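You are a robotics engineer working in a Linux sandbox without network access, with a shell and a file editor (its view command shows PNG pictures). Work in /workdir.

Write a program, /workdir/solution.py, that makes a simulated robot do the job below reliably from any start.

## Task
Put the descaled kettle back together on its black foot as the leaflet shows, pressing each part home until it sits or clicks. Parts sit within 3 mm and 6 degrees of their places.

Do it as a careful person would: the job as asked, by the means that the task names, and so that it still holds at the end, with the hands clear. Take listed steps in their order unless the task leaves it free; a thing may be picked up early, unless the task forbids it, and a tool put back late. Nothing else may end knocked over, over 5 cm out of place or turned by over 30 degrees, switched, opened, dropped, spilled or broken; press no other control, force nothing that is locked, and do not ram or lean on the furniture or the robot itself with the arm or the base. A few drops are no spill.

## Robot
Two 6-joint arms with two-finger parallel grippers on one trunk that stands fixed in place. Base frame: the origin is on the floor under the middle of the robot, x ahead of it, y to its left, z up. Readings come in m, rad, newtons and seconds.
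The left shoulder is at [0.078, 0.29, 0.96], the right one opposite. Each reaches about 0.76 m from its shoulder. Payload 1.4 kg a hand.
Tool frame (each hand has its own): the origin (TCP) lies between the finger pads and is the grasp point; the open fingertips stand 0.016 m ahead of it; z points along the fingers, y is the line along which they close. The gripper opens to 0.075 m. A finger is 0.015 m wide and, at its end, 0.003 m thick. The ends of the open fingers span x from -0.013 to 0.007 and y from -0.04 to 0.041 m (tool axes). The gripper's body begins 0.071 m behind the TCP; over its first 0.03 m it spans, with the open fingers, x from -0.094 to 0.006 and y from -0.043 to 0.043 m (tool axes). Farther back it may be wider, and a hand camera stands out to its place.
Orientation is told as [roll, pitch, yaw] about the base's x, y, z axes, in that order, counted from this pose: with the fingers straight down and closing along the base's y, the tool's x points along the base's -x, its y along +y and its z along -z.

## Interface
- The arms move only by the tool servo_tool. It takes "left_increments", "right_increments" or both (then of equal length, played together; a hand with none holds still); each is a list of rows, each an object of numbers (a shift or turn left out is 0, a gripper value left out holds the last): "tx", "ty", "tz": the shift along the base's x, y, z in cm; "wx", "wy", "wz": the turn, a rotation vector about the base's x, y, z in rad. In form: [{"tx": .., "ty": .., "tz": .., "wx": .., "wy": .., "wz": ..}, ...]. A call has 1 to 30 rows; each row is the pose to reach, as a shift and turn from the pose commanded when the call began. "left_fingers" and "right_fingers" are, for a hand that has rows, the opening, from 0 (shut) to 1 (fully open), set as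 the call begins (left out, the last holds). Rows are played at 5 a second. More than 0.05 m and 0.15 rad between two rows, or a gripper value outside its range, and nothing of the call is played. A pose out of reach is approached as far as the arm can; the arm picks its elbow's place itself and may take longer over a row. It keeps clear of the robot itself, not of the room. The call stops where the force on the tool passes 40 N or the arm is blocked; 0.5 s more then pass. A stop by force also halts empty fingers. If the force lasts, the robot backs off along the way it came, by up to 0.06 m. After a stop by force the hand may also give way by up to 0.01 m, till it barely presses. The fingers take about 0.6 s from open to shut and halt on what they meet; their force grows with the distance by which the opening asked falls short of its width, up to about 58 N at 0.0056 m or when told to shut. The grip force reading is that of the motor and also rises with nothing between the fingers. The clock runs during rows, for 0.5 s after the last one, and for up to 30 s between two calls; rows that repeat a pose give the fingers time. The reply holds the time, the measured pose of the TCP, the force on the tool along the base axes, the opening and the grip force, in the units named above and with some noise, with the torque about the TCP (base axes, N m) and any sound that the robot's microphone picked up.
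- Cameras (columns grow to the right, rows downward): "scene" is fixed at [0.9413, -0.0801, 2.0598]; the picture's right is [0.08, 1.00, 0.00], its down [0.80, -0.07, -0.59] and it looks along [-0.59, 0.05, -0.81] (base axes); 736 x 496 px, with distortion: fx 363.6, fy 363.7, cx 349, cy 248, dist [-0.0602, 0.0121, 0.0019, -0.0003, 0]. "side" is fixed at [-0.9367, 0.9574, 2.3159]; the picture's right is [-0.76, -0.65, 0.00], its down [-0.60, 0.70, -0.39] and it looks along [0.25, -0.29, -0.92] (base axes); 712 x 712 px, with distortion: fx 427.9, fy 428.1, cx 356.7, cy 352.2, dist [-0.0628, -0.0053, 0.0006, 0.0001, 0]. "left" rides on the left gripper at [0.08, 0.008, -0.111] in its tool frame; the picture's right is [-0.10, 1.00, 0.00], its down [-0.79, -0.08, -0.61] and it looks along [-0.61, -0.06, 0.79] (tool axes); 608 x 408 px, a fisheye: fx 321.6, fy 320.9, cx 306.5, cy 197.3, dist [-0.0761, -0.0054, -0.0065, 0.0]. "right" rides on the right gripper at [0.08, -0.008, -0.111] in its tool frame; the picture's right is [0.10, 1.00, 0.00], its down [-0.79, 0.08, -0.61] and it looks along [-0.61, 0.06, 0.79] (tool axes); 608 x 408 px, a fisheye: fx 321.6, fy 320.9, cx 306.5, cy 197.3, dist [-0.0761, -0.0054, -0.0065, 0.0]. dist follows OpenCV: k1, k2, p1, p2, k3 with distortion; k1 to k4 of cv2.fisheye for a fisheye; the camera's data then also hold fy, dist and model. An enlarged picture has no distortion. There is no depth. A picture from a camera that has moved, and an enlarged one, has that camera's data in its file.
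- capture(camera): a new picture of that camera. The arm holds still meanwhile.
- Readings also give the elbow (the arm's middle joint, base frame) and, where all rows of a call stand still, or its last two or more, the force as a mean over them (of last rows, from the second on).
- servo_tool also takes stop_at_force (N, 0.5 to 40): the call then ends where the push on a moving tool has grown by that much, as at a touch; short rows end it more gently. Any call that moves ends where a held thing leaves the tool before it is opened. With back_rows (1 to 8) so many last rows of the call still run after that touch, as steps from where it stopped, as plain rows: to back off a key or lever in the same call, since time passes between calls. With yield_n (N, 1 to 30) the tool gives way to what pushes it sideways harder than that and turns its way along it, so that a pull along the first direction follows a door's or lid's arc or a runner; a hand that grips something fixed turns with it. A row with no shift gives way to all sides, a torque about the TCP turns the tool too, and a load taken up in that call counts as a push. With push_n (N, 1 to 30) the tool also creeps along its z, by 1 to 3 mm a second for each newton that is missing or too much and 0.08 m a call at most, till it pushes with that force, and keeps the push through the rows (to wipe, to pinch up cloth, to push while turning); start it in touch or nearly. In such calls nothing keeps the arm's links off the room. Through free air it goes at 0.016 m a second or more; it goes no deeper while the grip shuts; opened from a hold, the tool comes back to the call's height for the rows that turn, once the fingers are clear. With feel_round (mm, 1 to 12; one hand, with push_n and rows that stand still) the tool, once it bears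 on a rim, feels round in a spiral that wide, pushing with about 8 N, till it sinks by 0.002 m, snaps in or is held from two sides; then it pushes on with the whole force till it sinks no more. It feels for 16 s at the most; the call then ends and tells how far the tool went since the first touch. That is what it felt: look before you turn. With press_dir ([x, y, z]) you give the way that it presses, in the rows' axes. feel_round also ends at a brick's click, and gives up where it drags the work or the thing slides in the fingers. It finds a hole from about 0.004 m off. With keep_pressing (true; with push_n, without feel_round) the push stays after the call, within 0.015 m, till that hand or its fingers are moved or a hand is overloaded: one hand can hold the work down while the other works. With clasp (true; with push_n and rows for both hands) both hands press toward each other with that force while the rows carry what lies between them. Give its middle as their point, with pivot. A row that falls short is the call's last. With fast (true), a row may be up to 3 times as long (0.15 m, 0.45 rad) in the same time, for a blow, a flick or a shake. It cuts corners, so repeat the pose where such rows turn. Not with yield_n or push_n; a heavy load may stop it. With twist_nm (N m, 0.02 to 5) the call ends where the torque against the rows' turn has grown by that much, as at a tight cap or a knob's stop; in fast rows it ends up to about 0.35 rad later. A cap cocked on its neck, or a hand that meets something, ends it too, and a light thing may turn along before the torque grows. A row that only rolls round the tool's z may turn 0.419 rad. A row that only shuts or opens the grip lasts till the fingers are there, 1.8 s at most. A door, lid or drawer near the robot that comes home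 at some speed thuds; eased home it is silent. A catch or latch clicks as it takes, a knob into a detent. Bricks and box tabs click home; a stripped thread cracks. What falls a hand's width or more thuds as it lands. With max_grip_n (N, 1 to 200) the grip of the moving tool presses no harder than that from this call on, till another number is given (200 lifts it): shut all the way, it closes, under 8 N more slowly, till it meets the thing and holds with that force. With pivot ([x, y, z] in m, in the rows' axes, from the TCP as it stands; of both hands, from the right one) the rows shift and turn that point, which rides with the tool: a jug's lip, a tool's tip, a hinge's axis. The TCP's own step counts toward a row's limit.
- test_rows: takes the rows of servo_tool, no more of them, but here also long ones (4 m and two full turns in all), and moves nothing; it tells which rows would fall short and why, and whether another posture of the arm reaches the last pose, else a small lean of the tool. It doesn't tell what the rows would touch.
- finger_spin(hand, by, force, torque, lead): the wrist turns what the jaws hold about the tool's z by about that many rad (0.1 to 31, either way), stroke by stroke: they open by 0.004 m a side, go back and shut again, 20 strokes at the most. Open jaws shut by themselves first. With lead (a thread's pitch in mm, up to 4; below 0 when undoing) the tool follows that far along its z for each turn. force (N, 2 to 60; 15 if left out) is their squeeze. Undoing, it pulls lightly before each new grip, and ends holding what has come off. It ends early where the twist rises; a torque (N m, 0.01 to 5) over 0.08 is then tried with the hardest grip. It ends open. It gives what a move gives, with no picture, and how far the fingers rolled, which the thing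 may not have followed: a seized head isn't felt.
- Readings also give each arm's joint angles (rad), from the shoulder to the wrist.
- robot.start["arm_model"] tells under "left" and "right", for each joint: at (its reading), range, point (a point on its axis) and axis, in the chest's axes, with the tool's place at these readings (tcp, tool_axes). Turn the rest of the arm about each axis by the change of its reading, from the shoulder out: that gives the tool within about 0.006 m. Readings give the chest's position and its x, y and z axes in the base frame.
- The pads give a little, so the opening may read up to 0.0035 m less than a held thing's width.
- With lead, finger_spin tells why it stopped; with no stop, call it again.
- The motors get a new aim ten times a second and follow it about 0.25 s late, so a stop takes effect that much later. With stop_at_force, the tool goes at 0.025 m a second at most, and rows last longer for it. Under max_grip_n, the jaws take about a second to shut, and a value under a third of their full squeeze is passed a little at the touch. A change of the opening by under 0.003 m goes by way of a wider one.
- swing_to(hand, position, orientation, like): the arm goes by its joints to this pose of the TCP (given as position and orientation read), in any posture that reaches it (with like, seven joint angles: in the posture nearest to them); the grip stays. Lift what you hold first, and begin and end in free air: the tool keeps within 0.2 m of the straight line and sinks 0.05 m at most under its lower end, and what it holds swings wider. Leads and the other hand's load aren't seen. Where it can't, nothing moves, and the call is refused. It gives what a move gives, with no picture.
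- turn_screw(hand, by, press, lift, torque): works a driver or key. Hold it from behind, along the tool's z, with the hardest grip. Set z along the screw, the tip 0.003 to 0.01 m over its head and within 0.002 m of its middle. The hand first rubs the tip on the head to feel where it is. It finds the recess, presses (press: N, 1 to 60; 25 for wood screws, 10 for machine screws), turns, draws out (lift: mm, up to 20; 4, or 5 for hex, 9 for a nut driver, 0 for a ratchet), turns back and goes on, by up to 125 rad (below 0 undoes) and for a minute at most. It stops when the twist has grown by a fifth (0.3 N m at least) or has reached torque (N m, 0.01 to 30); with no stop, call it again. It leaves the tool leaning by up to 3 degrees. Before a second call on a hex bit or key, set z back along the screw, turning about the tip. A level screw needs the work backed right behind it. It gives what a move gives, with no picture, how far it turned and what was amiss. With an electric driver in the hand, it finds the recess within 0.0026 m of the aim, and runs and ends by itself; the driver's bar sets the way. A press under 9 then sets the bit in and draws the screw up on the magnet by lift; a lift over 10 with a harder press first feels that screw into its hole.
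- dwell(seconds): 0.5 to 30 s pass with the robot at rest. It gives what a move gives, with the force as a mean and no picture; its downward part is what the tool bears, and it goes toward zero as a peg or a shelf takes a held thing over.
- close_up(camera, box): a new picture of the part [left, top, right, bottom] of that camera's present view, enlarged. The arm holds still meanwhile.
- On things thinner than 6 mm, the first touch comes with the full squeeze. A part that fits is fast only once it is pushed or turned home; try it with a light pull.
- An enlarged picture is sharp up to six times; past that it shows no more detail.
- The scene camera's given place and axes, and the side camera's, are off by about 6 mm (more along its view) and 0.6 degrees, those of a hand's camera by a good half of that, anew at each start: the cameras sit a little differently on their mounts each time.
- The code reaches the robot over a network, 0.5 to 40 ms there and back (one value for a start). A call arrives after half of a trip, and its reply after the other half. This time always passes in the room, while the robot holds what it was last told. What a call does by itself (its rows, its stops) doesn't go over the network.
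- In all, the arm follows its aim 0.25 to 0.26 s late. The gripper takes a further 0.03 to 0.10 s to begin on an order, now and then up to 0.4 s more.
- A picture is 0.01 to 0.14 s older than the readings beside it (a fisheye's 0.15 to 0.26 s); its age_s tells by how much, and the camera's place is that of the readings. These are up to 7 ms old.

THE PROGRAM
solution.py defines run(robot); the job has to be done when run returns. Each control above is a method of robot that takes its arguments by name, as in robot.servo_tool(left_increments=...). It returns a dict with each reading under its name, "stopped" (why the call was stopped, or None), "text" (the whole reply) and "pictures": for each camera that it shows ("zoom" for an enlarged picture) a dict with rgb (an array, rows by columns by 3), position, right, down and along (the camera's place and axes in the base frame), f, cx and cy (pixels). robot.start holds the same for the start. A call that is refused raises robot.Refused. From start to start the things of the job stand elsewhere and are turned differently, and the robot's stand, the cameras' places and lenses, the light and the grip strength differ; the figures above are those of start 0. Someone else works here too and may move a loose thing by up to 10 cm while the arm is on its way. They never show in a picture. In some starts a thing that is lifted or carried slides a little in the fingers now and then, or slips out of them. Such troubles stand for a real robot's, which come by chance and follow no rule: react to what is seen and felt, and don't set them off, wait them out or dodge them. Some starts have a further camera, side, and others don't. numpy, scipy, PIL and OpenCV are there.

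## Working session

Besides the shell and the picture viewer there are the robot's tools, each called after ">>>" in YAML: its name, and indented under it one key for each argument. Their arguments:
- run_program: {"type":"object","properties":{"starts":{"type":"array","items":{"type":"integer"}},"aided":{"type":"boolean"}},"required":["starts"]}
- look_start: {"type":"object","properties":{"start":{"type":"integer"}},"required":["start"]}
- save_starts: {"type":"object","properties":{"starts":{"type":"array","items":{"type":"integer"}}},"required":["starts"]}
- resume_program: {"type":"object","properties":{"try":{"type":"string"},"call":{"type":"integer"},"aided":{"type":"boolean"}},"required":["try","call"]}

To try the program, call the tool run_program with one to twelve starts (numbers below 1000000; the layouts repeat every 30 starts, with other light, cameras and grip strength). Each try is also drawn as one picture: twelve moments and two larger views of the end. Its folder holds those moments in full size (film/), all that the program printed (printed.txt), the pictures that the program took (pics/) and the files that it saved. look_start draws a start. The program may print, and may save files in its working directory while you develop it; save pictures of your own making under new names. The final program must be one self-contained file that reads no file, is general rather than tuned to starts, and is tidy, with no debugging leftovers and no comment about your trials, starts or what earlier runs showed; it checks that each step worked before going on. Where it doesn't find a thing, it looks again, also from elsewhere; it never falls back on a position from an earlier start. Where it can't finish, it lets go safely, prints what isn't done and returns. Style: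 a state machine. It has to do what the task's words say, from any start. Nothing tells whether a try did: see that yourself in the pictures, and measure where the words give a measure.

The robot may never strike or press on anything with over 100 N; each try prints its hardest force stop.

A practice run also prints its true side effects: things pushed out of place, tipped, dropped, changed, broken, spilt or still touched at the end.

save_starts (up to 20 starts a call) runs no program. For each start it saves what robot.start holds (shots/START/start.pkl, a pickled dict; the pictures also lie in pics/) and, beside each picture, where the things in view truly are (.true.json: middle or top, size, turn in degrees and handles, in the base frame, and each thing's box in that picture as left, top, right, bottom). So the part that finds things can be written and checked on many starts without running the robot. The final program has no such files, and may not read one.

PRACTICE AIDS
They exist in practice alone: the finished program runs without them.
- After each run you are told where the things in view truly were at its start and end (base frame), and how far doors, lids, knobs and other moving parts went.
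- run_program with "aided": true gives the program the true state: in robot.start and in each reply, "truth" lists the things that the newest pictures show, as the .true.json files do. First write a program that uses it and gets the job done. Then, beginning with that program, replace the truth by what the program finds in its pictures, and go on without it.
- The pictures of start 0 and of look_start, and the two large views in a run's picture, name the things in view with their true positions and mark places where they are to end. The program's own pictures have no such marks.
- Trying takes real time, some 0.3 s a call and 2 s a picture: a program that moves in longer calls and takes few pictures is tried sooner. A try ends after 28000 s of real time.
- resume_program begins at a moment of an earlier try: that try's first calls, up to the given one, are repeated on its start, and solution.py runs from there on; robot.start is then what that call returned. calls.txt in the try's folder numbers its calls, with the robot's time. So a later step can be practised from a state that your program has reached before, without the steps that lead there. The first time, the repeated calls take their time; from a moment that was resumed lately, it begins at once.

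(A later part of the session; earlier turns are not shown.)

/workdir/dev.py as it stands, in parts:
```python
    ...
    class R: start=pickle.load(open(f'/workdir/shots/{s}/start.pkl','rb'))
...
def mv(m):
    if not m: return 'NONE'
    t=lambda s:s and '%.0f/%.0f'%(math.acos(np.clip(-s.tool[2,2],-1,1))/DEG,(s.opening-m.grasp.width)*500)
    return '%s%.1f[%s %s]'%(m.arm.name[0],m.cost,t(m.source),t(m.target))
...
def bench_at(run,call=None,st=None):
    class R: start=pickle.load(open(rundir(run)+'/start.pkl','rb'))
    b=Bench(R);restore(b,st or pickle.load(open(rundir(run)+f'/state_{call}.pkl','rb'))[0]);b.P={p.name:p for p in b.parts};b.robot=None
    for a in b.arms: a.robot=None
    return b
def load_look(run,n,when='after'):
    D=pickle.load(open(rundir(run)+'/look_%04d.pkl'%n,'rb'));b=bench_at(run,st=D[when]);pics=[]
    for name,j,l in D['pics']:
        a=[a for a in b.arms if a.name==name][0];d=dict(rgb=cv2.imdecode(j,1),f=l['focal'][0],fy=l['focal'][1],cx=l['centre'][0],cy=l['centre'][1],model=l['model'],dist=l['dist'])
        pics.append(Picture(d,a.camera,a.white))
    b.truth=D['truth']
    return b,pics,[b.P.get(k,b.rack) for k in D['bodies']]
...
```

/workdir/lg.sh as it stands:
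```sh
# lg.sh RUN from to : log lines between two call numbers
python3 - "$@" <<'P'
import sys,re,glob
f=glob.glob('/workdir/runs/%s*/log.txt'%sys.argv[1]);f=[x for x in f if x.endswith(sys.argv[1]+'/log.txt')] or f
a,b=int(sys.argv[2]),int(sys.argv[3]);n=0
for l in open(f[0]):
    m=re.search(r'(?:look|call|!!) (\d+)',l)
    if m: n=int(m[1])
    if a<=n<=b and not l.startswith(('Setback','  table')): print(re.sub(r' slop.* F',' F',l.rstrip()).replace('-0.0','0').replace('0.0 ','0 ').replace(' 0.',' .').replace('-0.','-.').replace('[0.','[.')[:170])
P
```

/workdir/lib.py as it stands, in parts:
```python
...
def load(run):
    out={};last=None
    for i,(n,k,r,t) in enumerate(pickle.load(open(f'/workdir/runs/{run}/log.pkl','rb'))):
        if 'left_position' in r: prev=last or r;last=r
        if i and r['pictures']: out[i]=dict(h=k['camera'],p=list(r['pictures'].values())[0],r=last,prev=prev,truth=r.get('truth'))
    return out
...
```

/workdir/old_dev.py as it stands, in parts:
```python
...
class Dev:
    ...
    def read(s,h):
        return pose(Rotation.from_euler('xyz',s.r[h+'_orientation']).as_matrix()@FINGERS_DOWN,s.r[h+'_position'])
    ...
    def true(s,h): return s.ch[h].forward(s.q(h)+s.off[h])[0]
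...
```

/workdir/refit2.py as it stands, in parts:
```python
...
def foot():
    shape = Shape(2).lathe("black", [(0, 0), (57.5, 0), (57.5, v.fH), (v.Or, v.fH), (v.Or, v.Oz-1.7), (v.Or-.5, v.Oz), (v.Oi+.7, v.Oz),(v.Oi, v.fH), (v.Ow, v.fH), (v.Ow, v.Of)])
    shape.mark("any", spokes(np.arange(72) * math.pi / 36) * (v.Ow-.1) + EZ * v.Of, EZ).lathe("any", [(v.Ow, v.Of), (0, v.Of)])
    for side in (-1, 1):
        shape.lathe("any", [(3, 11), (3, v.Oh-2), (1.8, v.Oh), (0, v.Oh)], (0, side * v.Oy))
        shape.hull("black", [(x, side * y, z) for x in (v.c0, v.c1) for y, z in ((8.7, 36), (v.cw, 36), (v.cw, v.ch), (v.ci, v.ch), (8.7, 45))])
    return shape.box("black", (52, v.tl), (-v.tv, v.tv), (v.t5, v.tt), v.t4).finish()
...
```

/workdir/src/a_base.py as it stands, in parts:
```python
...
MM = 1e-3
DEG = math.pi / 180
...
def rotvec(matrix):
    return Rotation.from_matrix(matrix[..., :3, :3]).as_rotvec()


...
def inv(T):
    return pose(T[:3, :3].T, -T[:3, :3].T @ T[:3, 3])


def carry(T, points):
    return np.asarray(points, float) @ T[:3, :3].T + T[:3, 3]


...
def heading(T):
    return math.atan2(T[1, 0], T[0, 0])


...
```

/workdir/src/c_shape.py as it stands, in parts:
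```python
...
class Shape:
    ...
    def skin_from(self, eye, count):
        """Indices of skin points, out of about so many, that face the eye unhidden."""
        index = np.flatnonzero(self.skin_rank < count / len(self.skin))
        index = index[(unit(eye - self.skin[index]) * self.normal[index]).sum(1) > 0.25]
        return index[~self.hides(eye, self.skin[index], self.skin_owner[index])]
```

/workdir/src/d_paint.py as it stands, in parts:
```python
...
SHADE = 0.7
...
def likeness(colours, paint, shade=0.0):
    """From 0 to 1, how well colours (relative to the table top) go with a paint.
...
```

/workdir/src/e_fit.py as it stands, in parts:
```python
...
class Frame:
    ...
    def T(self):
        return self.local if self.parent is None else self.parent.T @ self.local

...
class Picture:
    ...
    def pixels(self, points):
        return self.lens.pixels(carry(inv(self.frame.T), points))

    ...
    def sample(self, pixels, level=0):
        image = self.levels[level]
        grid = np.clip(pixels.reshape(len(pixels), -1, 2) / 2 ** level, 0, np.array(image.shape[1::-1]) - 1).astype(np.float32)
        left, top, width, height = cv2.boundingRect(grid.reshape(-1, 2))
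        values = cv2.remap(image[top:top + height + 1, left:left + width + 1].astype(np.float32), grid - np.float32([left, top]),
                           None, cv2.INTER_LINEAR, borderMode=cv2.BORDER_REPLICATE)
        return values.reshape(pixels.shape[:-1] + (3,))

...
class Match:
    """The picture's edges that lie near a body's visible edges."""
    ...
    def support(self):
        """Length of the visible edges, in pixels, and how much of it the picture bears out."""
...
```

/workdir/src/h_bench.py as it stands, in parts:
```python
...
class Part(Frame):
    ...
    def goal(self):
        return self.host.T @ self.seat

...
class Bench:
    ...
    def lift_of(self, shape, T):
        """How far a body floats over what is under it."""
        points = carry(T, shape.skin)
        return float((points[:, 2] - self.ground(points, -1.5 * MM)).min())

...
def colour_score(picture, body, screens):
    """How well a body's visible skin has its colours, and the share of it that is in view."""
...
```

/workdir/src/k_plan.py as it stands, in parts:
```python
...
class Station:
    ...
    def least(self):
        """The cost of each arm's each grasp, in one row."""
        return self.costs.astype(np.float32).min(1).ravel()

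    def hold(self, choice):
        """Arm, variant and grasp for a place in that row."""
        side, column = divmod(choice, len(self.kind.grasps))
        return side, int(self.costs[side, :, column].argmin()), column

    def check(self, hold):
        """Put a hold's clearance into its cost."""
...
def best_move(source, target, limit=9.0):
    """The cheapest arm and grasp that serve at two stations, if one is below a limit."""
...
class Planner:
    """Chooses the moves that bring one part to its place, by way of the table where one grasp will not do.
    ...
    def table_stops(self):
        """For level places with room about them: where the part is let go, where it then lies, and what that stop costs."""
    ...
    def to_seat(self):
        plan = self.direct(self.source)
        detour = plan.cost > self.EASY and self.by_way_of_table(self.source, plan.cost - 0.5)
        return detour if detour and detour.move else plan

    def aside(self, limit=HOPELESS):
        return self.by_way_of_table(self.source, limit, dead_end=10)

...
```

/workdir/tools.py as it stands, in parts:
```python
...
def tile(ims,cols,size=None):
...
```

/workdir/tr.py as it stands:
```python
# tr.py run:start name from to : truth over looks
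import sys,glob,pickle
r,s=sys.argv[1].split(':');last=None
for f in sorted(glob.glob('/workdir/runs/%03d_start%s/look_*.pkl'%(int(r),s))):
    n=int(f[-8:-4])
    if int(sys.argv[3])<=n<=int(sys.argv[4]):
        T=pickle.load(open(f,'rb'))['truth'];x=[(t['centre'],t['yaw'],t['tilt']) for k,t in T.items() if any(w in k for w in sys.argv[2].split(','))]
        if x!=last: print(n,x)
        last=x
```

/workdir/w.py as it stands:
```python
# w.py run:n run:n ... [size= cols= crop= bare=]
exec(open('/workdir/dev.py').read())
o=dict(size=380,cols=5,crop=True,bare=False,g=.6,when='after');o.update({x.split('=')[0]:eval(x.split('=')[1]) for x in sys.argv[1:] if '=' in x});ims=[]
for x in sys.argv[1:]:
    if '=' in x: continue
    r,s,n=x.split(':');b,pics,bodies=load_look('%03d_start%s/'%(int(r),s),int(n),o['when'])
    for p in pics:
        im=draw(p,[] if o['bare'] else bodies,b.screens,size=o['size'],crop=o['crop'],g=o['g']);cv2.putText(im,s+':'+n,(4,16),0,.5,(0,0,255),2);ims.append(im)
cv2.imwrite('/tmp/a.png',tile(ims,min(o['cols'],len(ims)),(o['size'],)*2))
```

View /tmp/a.png

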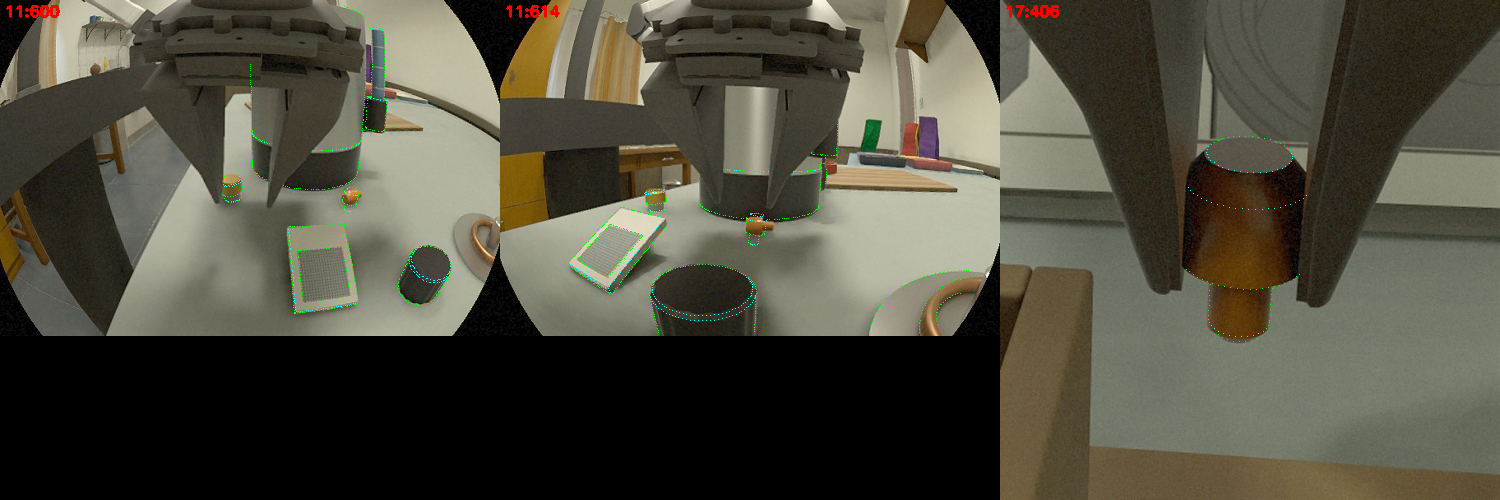

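```bash
cd /workdir; cat src/d_paint.py; cat > /tmp/t.py <<'E'
exec(open('/workdir/dev.py').read())
for r,n in (('025_start17',406),('025_start17',399),('025_start10',457)):
    b,pics,bodies=load_look(r,n);p=pics[0];p.shade=SHADE;B=bodies[0]
    print(colour_score(p,B,b.screens),Match(p,B,b.screens,MM,3).support(),p.white)
    idx=B.shape.skin_from(carry(inv(B.T),p.eye),14);c=p.sample(p.pixels(carry(B.T,B.shape.skin[idx])))
    print(np.c_[c,likeness(c/p.white,B.shape.skin_paint[idx],SHADE)])
E
python3 /tmp/t.py
```

```text
# ----------------------------------------------------------------- colours

# Ranges of log brightness, log(red / green) and log(green / blue), relative to the table top.
PAINTS = {
    "hole": ((-9, 9), (-9, 9), (-9, 9)),
    "any": ((-9, 9), (-9, 9), (-9, 9)),
    "black": ((-9, -0.75), (-0.1, 0.25), (-0.2, 0.35)),
    "slate": ((-1.5, -0.25), (-0.03, 0.1), (-0.15, 0.05)),
    "grey": ((-1.3, 0.05), (-0.02, 0.13), (-0.12, 0.15)),
    "steel": ((-1.3, 9), (-0.02, 0.22), (-0.12, 0.26)),
    "cream": ((-0.5, 9), (0.04, 0.17), (-0.05, 0.2)),
    "wood": ((-1.5, 0.2), (0.24, 0.42), (0.26, 0.65)),
    "yellow": ((-1.3, 9), (0.12, 0.42), (0.75, 9)),
    "brass": ((-1.3, 9), (0.12, 0.42), (0.45, 9)),
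    "orange": ((-1.2, 9), (0.45, 0.9), (0.55, 9)),
    "copper": ((-9, 9), (0.3, 0.7), (0.2, 1.0)),
    "red": ((-9, 9), (0.7, 9), (-0.15, 0.55)),
    "blue": ((-9, 9), (-9, -0.12), (-9, -0.12)),
}
SHADE = 0.7
PAINT_NAMES = list(PAINTS)
PAINT_RANGES = np.array(list(PAINTS.values()), np.float32)


def tones(colours):
    logs = np.log(colours + np.float32(0.04))
    return np.log(colours.mean(-1) + np.float32(0.02)), logs[..., 0] - logs[..., 1], logs[..., 1] - logs[..., 2]


def likeness(colours, paint, shade=0.0):
    """From 0 to 1, how well colours (relative to the table top) go with a paint.

    The shade tells what it counts if they go with it only as it would look in a shadow.
    """
    def agreement(dimming, softness):
        excess = 0
        for k, (tone, soft) in enumerate(zip(tones(colours), (0.25, 0.08, 0.12))):
            low, high = PAINT_RANGES[paint, k, 0] - dimming * (k == 0), PAINT_RANGES[paint, k, 1]
            excess = excess + (np.maximum(np.maximum(low - tone, tone - high), 0) / (soft * softness)) ** 2
        return np.exp(-0.5 * np.minimum(excess, 60))

    return np.maximum(agreement(0, 1), shade * agreement(1.2, 1.6)) if shade else agreement(0, 1)


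def bareness(colours):
    """From 0 to 1, how much colours look like the bare table or a bare board."""
    bright, red, green = tones(colours)
    table = np.exp(-(red / 0.03) ** 2 - (green / 0.05) ** 2 - (bright / 0.55) ** 4)
    return np.maximum(table, np.exp(-((red - 0.3) / 0.09) ** 4 - ((green - 0.38) / 0.2) ** 4 - ((bright + 0.5) / 0.55) ** 4))
(0.32711637020111084, 0.9494949494949495) (527.5048079573788, 302.63789767243287) [101.32 108.48  91.05]
[[ 5.14  3.14  2.49  0.  ]
 [29.52 11.52  1.04  0.7 ]
 [26.67 15.73  6.35  0.69]
 [43.84 41.72 31.97  0.  ]]
(0.4834548830986023, 0.8527918781725888) (611.6552577320397, 391.9105238829016) [101.32 108.48  91.05]
[[37.54 23.22 11.07  0.62]
 [50.84 23.47  2.47  0.9 ]
 [45.84 22.21  5.98  0.85]
 [75.96 61.96 43.96  0.03]]
(0.5147494077682495, 1.0) (839.7258654211153, 626.9677632597233) [117.   119.94  95.57]
[[33.63  8.63  4.63  1.  ]
 [27.    4.    2.    1.  ]
 [12.83  3.37  0.52  1.  ]
 [37.33 23.86 16.11  0.05]
 [30.93  8.29  5.2   1.  ]
 [17.12  4.53  2.53  1.  ]
 [13.31  3.    3.    1.  ]]
```

```bash
cd /workdir; grep -v '^  \(look\|bear\|table\|grip\)' runs/025_start13/log.txt | cut -c1-170 | sed -n 12,80p; sed -n 150,226p src/i_survey.py
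```

```text
jug r0.7[20/7 20/4] pinch [ 28.1  -48.67 116.  ] pad [-6. -0.  2.] from [ 0.54 -0.11  0.74] to [ 0.38 -0.02  0.78] rise 31 call 161
== PUT_IN jug  call 176  t 457 cpu 178
   [202] heard: snap
== PRESS jug  call 205  t 516 cpu 184
== CHOOSE water gauge  call 207  t 516 cpu 184
water gauge r0.9[10/7 10/4] pinch [ 0.  0. 88.] pad [-1.  0.  7.] from [ 0.41 -0.33  0.75] to [ 0.45 -0.05  0.8 ] rise 38 call 209
== PUT_IN water gauge  call 222  t 549 cpu 186
== PRESS water gauge  call 252  t 613 cpu 194
== CHOOSE handle  call 254  t 613 cpu 195
steam pipe l4.6[70/7 20/7] pinch [ 0.  0. 65.] pad [ 0.   0.  13.7] from [ 0.43 -0.27  0.75] to [0.31 0.43 0.75] rise 22 call 256
!! 277 the steam pipe has slid in the fingers < take take _see_held _check_hold
Setback: the steam pipe has slid in the fingers.
== RECOVER handle  call 277  t 674 cpu 208
== CHOOSE handle  call 278  t 676 cpu 208
steam pipe l0.9[None 23/7] pinch [-0.08 14.08 65.73] pad [0. 0. 0.] from [ 0.43 -0.27  0.78] to [0.28 0.39 0.75] rise 22 call 278
== CHOOSE handle  call 287  t 706 cpu 215
control block r0.6[0/7 0/7] pinch [ 0.  0. 10.] pad [ 0.  0. 11.] from [ 0.39 -0.2   0.74] to [ 0.28 -0.19  0.74] rise 22 call 289
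== CHOOSE handle  call 309  t 759 cpu 228
== CHOOSE handle  call 322  t 792 cpu 236
== CHOOSE handle  call 332  t 818 cpu 243
== CHOOSE handle  call 342  t 845 cpu 250
== CHOOSE handle  call 353  t 874 cpu 258
== CHOOSE handle  call 363  t 900 cpu 264
== CHOOSE handle  call 373  t 926 cpu 270
== CHOOSE handle  call 383  t 952 cpu 277
== CHOOSE handle  call 393  t 977 cpu 283
== CHOOSE handle  call 403  t 1004 cpu 290
== CHOOSE handle  call 414  t 1032 cpu 296
== CHOOSE handle  call 424  t 1057 cpu 302
== CHOOSE handle  call 434  t 1084 cpu 308
== CHOOSE handle  call 444  t 1109 cpu 315
== CHOOSE handle  call 454  t 1136 cpu 322
== CHOOSE handle  call 464  t 1164 cpu 329
== CHOOSE handle  call 474  t 1190 cpu 336
== CHOOSE handle  call 486  t 1220 cpu 343
== CHOOSE handle  call 496  t 1246 cpu 349
== CHOOSE handle  call 506  t 1273 cpu 356
== CHOOSE handle  call 516  t 1303 cpu 365
== CHOOSE handle  call 526  t 1332 cpu 373
== CHOOSE handle  call 536  t 1362 cpu 381
== CHOOSE handle  call 546  t 1394 cpu 390
TIME
            poses, A, covariance = calibration.linearise()
            pictures += [picture for picture, _ in calibration.views]
            priors += poses
            means.append(-A @ calibration.values)
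            blocks.append(covariance)
        bodies = bench.fixtures
        priors += [upright(*board.T[:2, 3], TABLE_TOP, heading(board.T)) for board in bench.boards] + [part.T for part in bench.known]
        blocks += [doubt((20, 20, 0.05), (0.02, 0.02, 4))] * 2 + [doubt(8, 6)] * len(bench.known)
        fit(pictures, bodies, bodies, [picture.frame for picture in pictures] + bodies, reaches, priors, 8,
            linalg.block_diag(*blocks), np.concatenate(means + [np.zeros(6 * len(bodies))]))
        for calibration in calibrations:
            calibration.conclude()
        return pictures

    def search(self, part, scans, count, every_rest):
        """Look for a part in each scan, and try what turns up against all the pictures."""
        bench, pictures, best = self.bench, [scan.picture for scan in scans], (0.0, None)
        holder = HOLDERS.get(part.kind.name)

        def guesses():
            if holder:
                yield bench.rack.T @ upright(*np.array([*holder[:2], BOARD[2]]) * MM)
            for rests, scan in itertools.product([part.kind.usual_rests] + [part.kind.rests] * every_rest, scans):
                yield from [T for _, T in scan.find(part.kind, rests, count)[:2]]

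        for T in guesses():
            body = Frame(T, None, doubt(3, 4), part.shape)
            fit(pictures, [body], bench.fixtures, [body], (4, 2.5, 1.5, 1), spacing=3)
            if bench.in_zone(body.middle):
                best = max(best, (verdict(pictures, body, bench.fixtures), body.T), key=lambda result: result[0])
            if best[0] > self.SURE:
                break
        return best

    def in_order(self):
        return sorted([part for part in self.bench.parts if not part.known], key=lambda part: self.ORDER.index(part.kind.name))

    def gather(self, scans, needed, count, every_rest=False):
        for part in self.in_order():
            worth, T = self.search(part, scans, count, every_rest)
            if worth > needed:
                part.hang(None, T)
                part.known = True
                settle_twins([scan.picture for scan in scans], part, self.bench.fixtures)

    def run(self):
        bench = self.bench
        for arm in bench.arms:
            arm.sweep([arm.parked])
        overview = self.overview()
        scan = Scan(bench, overview)
        for board, side in zip(bench.boards, (-1, 1)):
            scan.find_board(board, side)
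        self.adjust(overview, [], (5, 3, 2))
        self.gather([Scan(bench, overview)], self.SURE, 6)
        calibrations = []
        for arm in bench.arms:
            views = self.tour(arm)
            self.measure_mount(arm)
            arm.sweep([arm.parked])
            calibration = Calibration(arm)
            for _ in range(2):
                views = [view for view in views if not calibration.add(*view, bench.fixtures)]
            if len(calibration.views) < 3:
                raise Setback(f"the {arm.name} hand's pictures do not agree with the overview")
            calibrations.append(calibration)
        self.adjust(overview, calibrations, (6, 4, 3))
        pictures = self.adjust(overview, calibrations, (2, 1.5))
        self.scene.local = overview.frame.T
        for part in bench.known:
            part.known = verdict(pictures, part, bench.fixtures) > self.LIKELY
        if self.in_order():
            scans = [Scan(bench, picture) for picture in pictures]
            self.gather(scans, self.SURE, 3)
            self.gather(scans, self.LIKELY, 3, every_rest=True)
        for part in bench.known:
            part.last_sight = part.middle, min(verdict([overview], part, bench.fixtures), 0.5)
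```

```bash
cd /workdir; sh lg.sh 025_start13 305 345 | cut -c1-150; python3 tr.py 25:13 handle 0 560; python3 w.py 25:13:322 25:13:546 25:13:315 25:13:326 size=520 cols=2 crop=False 2>&1 | tail -1; ls runs/025_start13/look_03[0-4]*; ls runs/025_start13
```

```text
  look 309 g0/3 .69 .67 .72 .73 free d [.5 -1.7 0] [.3 -.1 0] F -2.1
== CHOOSE handle  call 309  t 759 cpu 228
  look 313 g0/2 .71 .00 .65 .52 free d [0 0 .0] [0 0 .0] F -.6
  bear 0: Fz 1.4 short [-2.6 -.2 1.4]
  look 319 g0/2 .70 .47 .39 .32 free d [0 0 .0] [0 0 .0] F -.7
  look 319 g0/3 .51 free d [.7 2.2 0] [.7 1.6 -1.1] F -.7
  look 319 g0/7 .51 free d [.7 2.2 0] [.7 1.6 -1.1] F -.7
  look 322 g0/2 .71 .12 .51 .66 free d [0 0 .0] [0 0 .0] F .9
  look 322 g0/3 .71 free d [.2 4.4 .3] [2.5 -1.3 -1.9] F .9
  look 322 g0/7 .71 free d [.2 4.4 .3] [2.5 -1.3 -1.9] F .9
== CHOOSE handle  call 322  t 792 cpu 236
  look 326 g0/2 .72 .00 .65 .51 free d [0 0 .0] [0 0 .0] F 1.5
  bear 0: Fz 1.0 short [-5.7 .4 1.6]
  look 332 g0/2 .70 .48 .39 .34 free d [0 0 .0] [0 0 .0] F .9
  look 332 g0/3 .62 free d [.9 -.8 -.1] [2.9 .9 -1.0] F .9
  look 332 g0/7 .62 free d [.9 -.8 -.1] [2.9 .9 -1.0] F .9
== CHOOSE handle  call 332  t 818 cpu 243
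  look 336 g0/2 .73 .00 .66 .52 free d [0 0 .0] [0 0 .0] F .3
  bear 0: Fz 1.2 short [-11.5 -.2 1.0]
  look 342 g0/2 .67 .50 .39 .30 free d [0 0 .0] [0 0 .0] F 1.7
  look 342 g0/3 .60 free d [0 .1 -.2] [1.6 1.2 -.4] F 1.7
  look 342 g0/7 .60 free d [0 .1 -.2] [1.6 1.2 -.4] F 1.7
== CHOOSE handle  call 342  t 845 cpu 250
59 [([0.363, -0.294, 0.773], -51.0, 88)]
319 [([0.366, -0.29, 0.764], -57.0, 89)]
332 [([0.368, -0.291, 0.761], -60.0, 89)]
353 [([0.369, -0.291, 0.761], -61.0, 89)]
363 [([0.369, -0.292, 0.761], -63.0, 89)]
373 [([0.37, -0.292, 0.761], -63.0, 89)]
383 [([0.37, -0.293, 0.761], -63.0, 89)]
393 [([0.37, -0.293, 0.761], -65.0, 89)]
403 [([0.371, -0.294, 0.761], -66.0, 89)]
424 [([0.371, -0.294, 0.761], -67.0, 89)]
434 [([0.372, -0.294, 0.761], -67.0, 89)]
444 [([0.372, -0.296, 0.761], -68.0, 89)]
454 [([0.372, -0.296, 0.761], -69.0, 89)]
474 [([0.373, -0.296, 0.761], -70.0, 89)]
486 [([0.373, -0.297, 0.761], -71.0, 89)]
496 [([0.373, -0.298, 0.761], -71.0, 89)]
506 [([0.374, -0.298, 0.761], -72.0, 89)]
526 [([0.375, -0.298, 0.761], -72.0, 89)]
536 [([0.376, -0.299, 0.761], -73.0, 89)]
546 [([0.377, -0.299, 0.761], -73.0, 89)]
FileNotFoundError: [Errno 2] No such file or directory: '/workdir/runs/025_start13//look_0315.pkl'
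runs/025_start13/look_0302.pkl
runs/025_start13/look_0304.pkl
runs/025_start13/look_0309.pkl
runs/025_start13/look_0313.pkl
runs/025_start13/look_0319.pkl
runs/025_start13/look_0322.pkl
runs/025_start13/look_0326.pkl
runs/025_start13/look_0332.pkl
runs/025_start13/look_0336.pkl
runs/025_start13/look_0342.pkl
runs/025_start13/look_0346.pkl
calls.txt
film
film.png
log.txt
look_0059.pkl
look_0060.pkl
look_0066.pkl
look_0075.pkl
look_0079.pkl
look_0084.pkl
look_0090.pkl
look_0093.pkl
look_0097.pkl
look_0101.pkl
look_0106.pkl
look_0112.pkl
look_0117.pkl
look_0122.pkl
look_0124.pkl
look_0129.pkl
look_0141.pkl
look_0144.pkl
look_0150.pkl
look_0153.pkl
look_0159.pkl
look_0165.pkl
look_0168.pkl
look_0176.pkl
look_0181.pkl
look_0185.pkl
look_0195.pkl
look_0198.pkl
look_0201.pkl
look_0207.pkl
look_0213.pkl
look_0217.pkl
look_0222.pkl
look_0227.pkl
look_0237.pkl
look_0244.pkl
look_0247.pkl
look_0254.pkl
look_0260.pkl
look_0265.pkl
look_0277.pkl
look_0282.pkl
look_0287.pkl
look_0292.pkl
look_0293.pkl
look_0297.pkl
look_0302.pkl
look_0304.pkl
look_0309.pkl
look_0313.pkl
look_0319.pkl
look_0322.pkl
look_0326.pkl
look_0332.pkl
look_0336.pkl
look_0342.pkl
look_0346.pkl
look_0353.pkl
look_0357.pkl
look_0363.pkl
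look_0367.pkl
look_0373.pkl
look_0377.pkl
look_0383.pkl
look_0387.pkl
look_0393.pkl
look_0397.pkl
look_0403.pkl
look_0407.pkl
look_0414.pkl
look_0418.pkl
look_0424.pkl
look_0428.pkl
look_0434.pkl
look_0438.pkl
look_0444.pkl
look_0448.pkl
look_0454.pkl
look_0458.pkl
look_0464.pkl
look_0468.pkl
look_0474.pkl
look_0478.pkl
look_0486.pkl
look_0490.pkl
look_0496.pkl
look_0500.pkl
look_0506.pkl
look_0510.pkl
look_0516.pkl
look_0520.pkl
look_0526.pkl
look_0530.pkl
look_0536.pkl
look_0540.pkl
look_0546.pkl
pics
printed.txt
solution.py
start.pkl
state_106.pkl
state_137.pkl
state_159.pkl
state_176.pkl
state_205.pkl
state_207.pkl
state_222.pkl
state_252.pkl
state_254.pkl
state_277.pkl
state_278.pkl
state_287.pkl
state_309.pkl
state_322.pkl
state_332.pkl
state_342.pkl
state_353.pkl
state_363.pkl
state_373.pkl
state_383.pkl
state_393.pkl
state_403.pkl
state_414.pkl
state_424.pkl
state_434.pkl
state_444.pkl
state_454.pkl
state_464.pkl
state_474.pkl
state_486.pkl
state_496.pkl
state_506.pkl
state_516.pkl
state_526.pkl
state_53.pkl
state_536.pkl
state_546.pkl
state_84.pkl
```

```bash
cd /workdir; python3 w.py 25:13:213 25:13:319 25:13:322 25:13:326 25:13:332 25:13:546 size=600 cols=3 crop=False 2>&1 | tail -1; python3 - <<'E'
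import json,glob
for s in range(20):
    f=glob.glob('/workdir/shots/%d/pics/*scene.true.json'%s)[0];d=json.load(open(f));L=d['things'] if 'things' in d else d
    for t in L:
        if 'handle' in t['name']: print(s,{k:v for k,v in t.items() if k not in('name','box')})
E
```

```text
0 {'centre': [0.357, -0.234, 0.761], 'size': [0.046, 0.028, 0.119], 'yaw': -138.0, 'tilt': 95, 'foot_top_z': [0.739, 0.782]}
1 {'centre': [0.623, -0.296, 0.761], 'size': [0.046, 0.028, 0.119], 'yaw': 112.0, 'tilt': 89, 'foot_top_z': [0.746, 0.776]}
2 {'centre': [0.277, -0.065, 0.753], 'size': [0.046, 0.028, 0.119], 'yaw': 164.0, 'tilt': 89, 'foot_top_z': [0.738, 0.768]}
3 {'centre': [0.313, -0.134, 0.753], 'size': [0.046, 0.028, 0.119], 'yaw': 91.0, 'tilt': 89, 'foot_top_z': [0.738, 0.768]}
4 {'centre': [0.454, -0.381, 0.761], 'size': [0.046, 0.028, 0.119], 'yaw': 107.0, 'tilt': 89, 'foot_top_z': [0.746, 0.776]}
5 {'centre': [0.583, 0.028, 0.758], 'size': [0.046, 0.028, 0.119], 'yaw': 27.0, 'tilt': 94, 'foot_top_z': [0.74, 0.776]}
6 {'centre': [0.496, -0.194, 0.763], 'size': [0.046, 0.028, 0.119], 'yaw': -19.0, 'tilt': 88, 'foot_top_z': [0.744, 0.782]}
7 {'centre': [0.546, -0.154, 0.753], 'size': [0.046, 0.028, 0.119], 'yaw': 98.0, 'tilt': 89, 'foot_top_z': [0.738, 0.768]}
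8 {'centre': [0.556, -0.241, 0.753], 'size': [0.046, 0.028, 0.119], 'yaw': 145.0, 'tilt': 89, 'foot_top_z': [0.738, 0.768]}
9 {'centre': [0.388, 0.022, 0.753], 'size': [0.046, 0.028, 0.119], 'yaw': -87.0, 'tilt': 89, 'foot_top_z': [0.738, 0.768]}
10 {'centre': [0.326, -0.36, 0.761], 'size': [0.046, 0.028, 0.119], 'yaw': 115.0, 'tilt': 89, 'foot_top_z': [0.746, 0.776]}
11 {'centre': [0.413, -0.349, 0.761], 'size': [0.046, 0.028, 0.119], 'yaw': 78.0, 'tilt': 89, 'foot_top_z': [0.746, 0.776]}
12 {'centre': [0.453, -0.372, 0.761], 'size': [0.046, 0.028, 0.119], 'yaw': -53.0, 'tilt': 89, 'foot_top_z': [0.746, 0.776]}
13 {'centre': [0.363, -0.294, 0.773], 'size': [0.046, 0.028, 0.119], 'yaw': -51.0, 'tilt': 88, 'foot_top_z': [0.745, 0.801]}
14 {'centre': [0.253, -0.444, 0.76], 'size': [0.046, 0.028, 0.119], 'yaw': -124.0, 'tilt': 96, 'foot_top_z': [0.738, 0.782]}
15 {'centre': [0.28, -0.22, 0.756], 'size': [0.046, 0.028, 0.119], 'yaw': -84.0, 'tilt': 100, 'foot_top_z': [0.731, 0.781]}
16 {'centre': [0.569, -0.171, 0.758], 'size': [0.046, 0.028, 0.119], 'yaw': 100.0, 'tilt': 88, 'foot_top_z': [0.737, 0.778]}
17 {'centre': [0.328, -0.207, 0.753], 'size': [0.046, 0.028, 0.119], 'yaw': 115.0, 'tilt': 89, 'foot_top_z': [0.738, 0.768]}
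18 {'centre': [0.469, -0.157, 0.757], 'size': [0.046, 0.028, 0.119], 'yaw': 29.0, 'tilt': 83, 'foot_top_z': [0.737, 0.778]}
19 {'centre': [0.431, -0.332, 0.769], 'size': [0.046, 0.028, 0.119], 'yaw': 68.0, 'tilt': 94, 'foot_top_z': [0.748, 0.791]}
```

View /tmp/a.png

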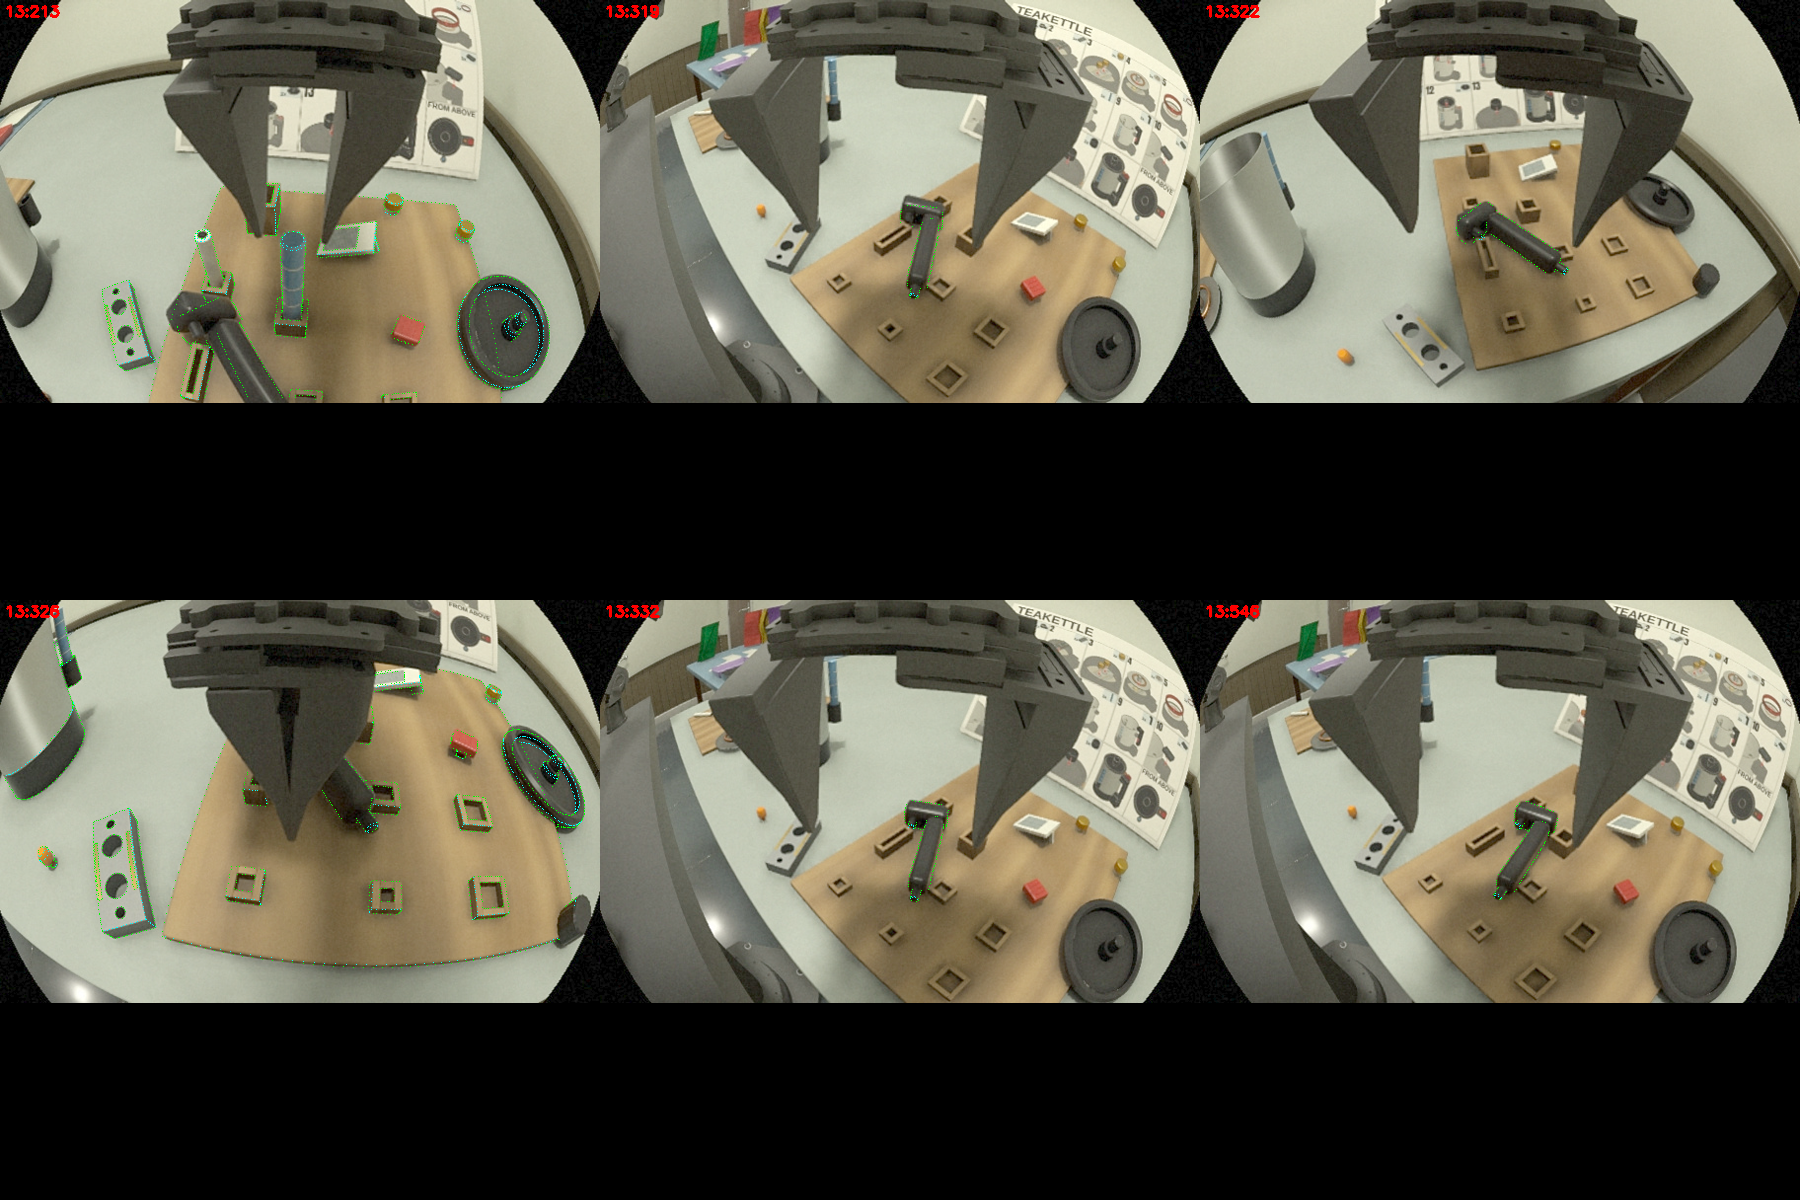

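```bash
cd /workdir; cat > /tmp/t.py <<'E'
exec(open('/workdir/dev.py').read())
for call in (254,332):
    b=bench_at('025_start13',call);h=b.P['handle']
    keep='foot jug gauge handle switch cap lens lid knob'.split();b.parts=[p for p in b.parts if p.kind.name in keep]+[p for p in b.parts if p.kind.name not in keep]
    print(b.site[:3,3],heading(b.site)/DEG,b.foot.T[:3,3]/MM,heading(b.foot.T)/DEG,heading(b.P['jug'].T)/DEG,h.T[:3,3]/MM,b.lift_of(h.shape,h.T))
    P=Planner(b,h)
    print('seat',mv(best_move(P.seat,P.seat,30)),'src',mv(best_move(P.source,P.source,30)))
    t=time.time();p=P.to_seat();print(p.cost,mv(p.move),time.time()-t)
    p=P.aside();print(p.cost,mv(p.move))
    st=P.seat
    for _ in range(400):
        l=st.least();l2=[(l[c],c) for c in np.argsort(l)[:300] if np.isfinite(l[c]) and st.hold(c) not in st.stops]
        if not l2: break
        st.check(st.hold(l2[0][1]))
    l=st.least()
    for c in np.argsort(l)[:60]:
        if np.isfinite(l[c]):
            g=P.kind.grasps[c%len(P.kind.grasps)]
            if g.tool[2,2]>-.9: print(c//len(P.kind.grasps),'%.1f'%l[c],g.point/MM,g.tool[:3,2],g.tool[:3,1],g.penalty)
E
python3 /tmp/t.py | head -60
```

```text
[ 0.38 -0.02  0.74] 67.70516302349698 [379.61 -20.81 742.97] 68.34985872830048 68.4100752338501 [ 316.17 -342.38  763.03] -0.007446265732076407
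seat l0.3[10/4 10/4] src r1.6[11/7 11/7]
30.0 NONE 4.749037265777588
13.303565979003906 r1.5[11/7 11/7]
[ 0.38 -0.02  0.74] 67.70516302349698 [379.61 -20.81 742.97] 68.34985872830048 68.4100752338501 [ 317.3  -338.82  763.16] 0.0006863072786396085
seat l0.3[10/4 10/4] src r0.4[4/7 4/7]
30.0 NONE 5.416538238525391
12.424861907958984 r0.6[4/7 1/7]
```

```bash
cd /workdir; cat > /tmp/t.py <<'E'
exec(open('/workdir/dev.py').read())
for run,call in (('025_start13',332),('025_start11',232)):
    b=bench_at(run,call);h=b.P['handle']
    keep='foot jug gauge handle switch cap lens lid knob'.split();b.parts=[p for p in b.parts if p.kind.name in keep]+[p for p in b.parts if p.kind.name not in keep]
    P=Planner(b,h);print(run,b.foot.T[:3,3]/MM,heading(b.foot.T)/DEG,h.goal[:3,3]/MM,rotvec(h.goal)/DEG,b.arms[1].errors[6:]/DEG,b.arms[1].chain.points[0])
    st=P.seat;N=len(P.kind.grasps);l0=st.least()
    for c in np.flatnonzero(np.isfinite(l0)):
        g=P.kind.grasps[c%N]
        if g.tool[2,2]>-.85 and abs(g.tool[0,1])>.9: st.check(st.hold(c))
    l=st.least();R={}
    for c in np.flatnonzero(np.isfinite(l0)):
        g=P.kind.grasps[c%N]
        if g.tool[2,2]>-.85 and abs(g.tool[0,1])>.9 and c>=N: R.setdefault((round(g.tool[0,1]),round(math.degrees(math.atan2(g.tool[1,2],-g.tool[2,2])))),[]).append(l[c]+g.penalty)
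    print({k:round(float(min(v)),1) for k,v in sorted(R.items())})
    S=P.table_stops();print(sorted({tuple(carry(s[0].poses[0],h.shape.middle)[:2].round(2).tolist()) for s in S}),len(S))
    ms=[(best_move(s[1],st,30),s) for s in S];print(sorted([(round(float(m.cost),1),carry(s[0].poses[0],h.shape.middle)[:2].round(2).tolist()) for m,s in ms if m])[:8])
E
python3 /tmp/t.py | head -60
```

```text
025_start13 [379.61 -20.81 742.97] 68.34985872830048 [414.92  67.8  783.72] [ 0.13 -0.19 68.41] [-0.28  0.62 -0.54  1.01 -0.29  3.7 ] [ 0.06 -0.3   0.92]
{(-1, -80): 2.8, (-1, -70): 2.0, (-1, -63): 1.8, (-1, -57): 1.6, (-1, -52): 1.2, (-1, -45): 1.1, (-1, -38): 1.2, (-1, -33): 1.2, (1, -80): 2.8, (1, -70): 2.0, (1, -63): 1.7, (1, -57): 1.5, (1, -52): 1.4, (1, -45): 1.3, (1, -38): 1.2, (1, -33): 1.2}
[(0.26, 0.03), (0.28, 0.26), (0.39, -0.15), (0.39, 0.36), (0.43, 0.18), (0.49, -0.16), (0.51, 0.27), (0.52, 0.02), (0.58, -0.13), (0.6, 0.14)] 313
[(0.8, [0.28, 0.26]), (0.8, [0.51, 0.27]), (0.8, [0.51, 0.27]), (0.8, [0.51, 0.27]), (0.8, [0.51, 0.27]), (0.8, [0.52, 0.02]), (0.9, [0.26, 0.03]), (0.9, [0.26, 0.03])]
025_start11 [377.79 -41.51 742.9 ] 64.52058258876518 [418.78  44.74 783.19] [-0.01 -0.12 64.67] [-0.51  1.01 -0.7   1.33 -2.04  3.06] [ 0.06 -0.3   0.92]
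{(-1, -80): 2.9, (-1, -70): 2.1, (-1, -63): 1.6, (-1, -57): 1.2, (-1, -52): 1.1, (-1, -45): 1.0, (-1, -38): 1.2, (-1, -33): 1.1, (1, -80): 2.9, (1, -70): 2.1, (1, -63): 1.7, (1, -57): 1.5, (1, -52): 1.4, (1, -45): 1.2, (1, -38): 1.1, (1, -33): 1.1}
[(0.43, 0.12), (0.43, 0.39), (0.49, 0.32), (0.52, 0.02), (0.52, 0.14), (0.6, -0.43), (0.6, -0.03), (0.6, 0.09), (0.6, 0.18), (0.6, 0.27)] 328
[(1.0, [0.43, 0.12]), (1.0, [0.49, 0.32]), (1.0, [0.49, 0.32]), (1.0, [0.49, 0.32]), (1.0, [0.49, 0.32]), (1.0, [0.49, 0.32]), (1.0, [0.52, 0.02]), (1.0, [0.52, 0.02])]
```

```bash
cd /workdir; cat > /tmp/t.py <<'E'
exec(open('/workdir/dev.py').read())
run,call='025_start13',332
b=bench_at(run,call);h=b.P['handle']
keep='foot jug gauge handle switch cap lens lid knob'.split();b.parts=[p for p in b.parts if p.kind.name in keep]+[p for p in b.parts if p.kind.name not in keep]
P=Planner(b,h);_bm=best_move;n=[0]
def nm(s): return 'src' if s is P.source else 'seat' if s is P.seat else '%s%s'%(carry(s.poses[0],h.shape.middle)[:2].round(2),s.poses[0][2,:3].round(1))
def best_move(a,c,*x):
    lb=(a.least()+c.least()+np.tile(a.kind.penalties,2)).min();m=_bm(a,c,*x);n[0]+=1
    if n[0]<16 or n[0]>225: print(n[0],nm(a),nm(c),'%.1f'%lb,mv(m),m and m.grasp.point/MM)
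    return m
P.to_seat()
E
python3 /tmp/t.py | head -60
```

```text
1 src seat inf NONE None
2 src [0.52 0.02][1.  0.  0.3] 5.5 NONE None
3 [0.52 0.02][1.  0.  0.3] seat 0.8 l0.9[46/7 27/4] [-12.   0. 110.]
4 src [ 0.49 -0.16][1.  0.  0.3] 5.7 NONE None
5 [ 0.49 -0.16][1.  0.  0.3] seat 0.9 NONE None
6 src [0.43 0.18][1.  0.  0.3] 5.5 NONE None
7 [0.43 0.18][1.  0.  0.3] seat 0.9 l0.9[35/7 38/4] [-12.   0. 110.]
8 src [0.52 0.02][1.  0.  0.3] 5.9 NONE None
9 [0.52 0.02][1.  0.  0.3] seat 0.8 l0.8[40/7 33/4] [-12.   0. 110.]
10 src [ 0.58 -0.13][1.  0.  0.3] 5.6 NONE None
11 [ 0.58 -0.13][1.  0.  0.3] seat 1.2 l1.2[53/7 20/4] [-12.   0. 110.]
12 src [0.51 0.27][1.  0.  0.3] 5.7 NONE None
13 [0.51 0.27][1.  0.  0.3] seat 0.8 l0.8[35/7 38/4] [-12.   0. 110.]
14 src [0.52 0.02][1.  0.  0.3] 5.8 NONE None
15 [0.52 0.02][1.  0.  0.3] seat 0.9 NONE None
```

```bash
cd /workdir; sed -i 's/if n\[0\]<16 or n\[0\]>225/if n[0]>=16/' /tmp/t.py; python3 /tmp/t.py > /tmp/o.txt; wc -l /tmp/o.txt; awk 'NR%9<2' /tmp/o.txt | head -50; tail -7 /tmp/o.txt
```

```text
107 /tmp/o.txt
16 src [0.52 0.02][1.  0.  0.3] 6.1 NONE None
24 [ 0.49 -0.16][ 0. -1.  0.] [0.43 0.18][1.  0.  0.3] 3.7 NONE None
25 [0.43 0.18][1.  0.  0.3] seat 0.9 l0.9[35/7 38/4] [-12.   0. 110.]
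33 [0.51 0.27][1.  0.  0.3] seat 0.8 l0.8[35/7 38/4] [-12.   0. 110.]
34 src [ 0.49 -0.16][ 0. -1.  0.] 0.7 r0.7[4/7 1/7] [-12.   0. 110.]
42 src [ 0.49 -0.16][ 0. -1.  0.] 0.7 r0.7[4/7 1/7] [-12.   0. 110.]
43 [ 0.49 -0.16][ 0. -1.  0.] [0.52 0.02][1.  0.  0.3] 4.6 NONE None
51 [0.28 0.26][ 0. -1.  0.] [ 0.49 -0.16][1.  0.  0.3] 3.7 NONE None
52 [ 0.49 -0.16][1.  0.  0.3] seat 0.9 NONE None
60 [0.28 0.26][ 0. -1.  0.] [0.52 0.02][1.  0.  0.3] 4.0 NONE None
61 [0.52 0.02][1.  0.  0.3] seat 1.4 l1.4[21/7 52/4] [ 0.  0. 55.]
69 src [ 0.58 -0.13][1.  0.  0.3] 6.0 NONE None
70 [ 0.58 -0.13][1.  0.  0.3] [ 0.39 -0.15][1.  0.  0.3] 1.0 r1.0[17/7 17/7] [ 0.  0. 55.]
78 [ 0.49 -0.16][1.  0.  0.3] [0.26 0.03][1.  0.  0.3] 0.3 r0.3[17/7 17/7] [-12.   0. 110.]
79 [0.26 0.03][1.  0.  0.3] seat 0.9 l0.9[28/7 45/4] [-12.   0. 110.]
87 src [0.28 0.26][ 0. -1.  0.] 2.2 r2.2[34/7 34/7] [ 0.  0. 55.]
88 [0.28 0.26][ 0. -1.  0.] [ 0.49 -0.16][1.  0.  0.3] 3.8 NONE None
96 [0.28 0.26][ 0. -1.  0.] [ 0.39 -0.15][1.  0.  0.3] 3.8 NONE None
97 [ 0.39 -0.15][1.  0.  0.3] [0.26 0.03][1.  0.  0.3] 0.2 NONE None
105 [ 0.39 -0.15][1.  0.  0.3] [0.26 0.03][1.  0.  0.3] 0.2 NONE None
106 [0.26 0.03][1.  0.  0.3] seat 0.9 l0.9[28/7 45/4] [-12.   0. 110.]
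114 [ 0.39 -0.15][1.  0.  0.3] seat 0.9 l1.2[40/7 33/4] [ 0.  0. 75.]
115 src [0.28 0.26][ 0. -1.  0.] 2.2 r2.2[34/7 34/7] [ 0.  0. 55.]
116 [0.28 0.26][ 0. -1.  0.] [0.6  0.14][1.  0.  0.3] 3.8 NONE None
117 [0.6  0.14][1.  0.  0.3] [0.52 0.02][1.  0.  0.3] 3.5 r3.9[50/5 50/7] [ 0.  0. 35.]
118 [0.52 0.02][1.  0.  0.3] seat 0.8 l0.8[40/7 33/4] [-12.   0. 110.]
119 src [0.28 0.26][ 0. -1.  0.] 2.2 r2.2[34/7 34/7] [ 0.  0. 55.]
120 [0.28 0.26][ 0. -1.  0.] [0.6  0.14][1.  0.  0.3] 3.9 NONE None
121 [0.6  0.14][1.  0.  0.3] [0.52 0.02][1.  0.  0.3] 3.7 NONE None
122 [0.52 0.02][1.  0.  0.3] seat 0.8 l0.8[40/7 33/4] [-12.   0. 110.]
```

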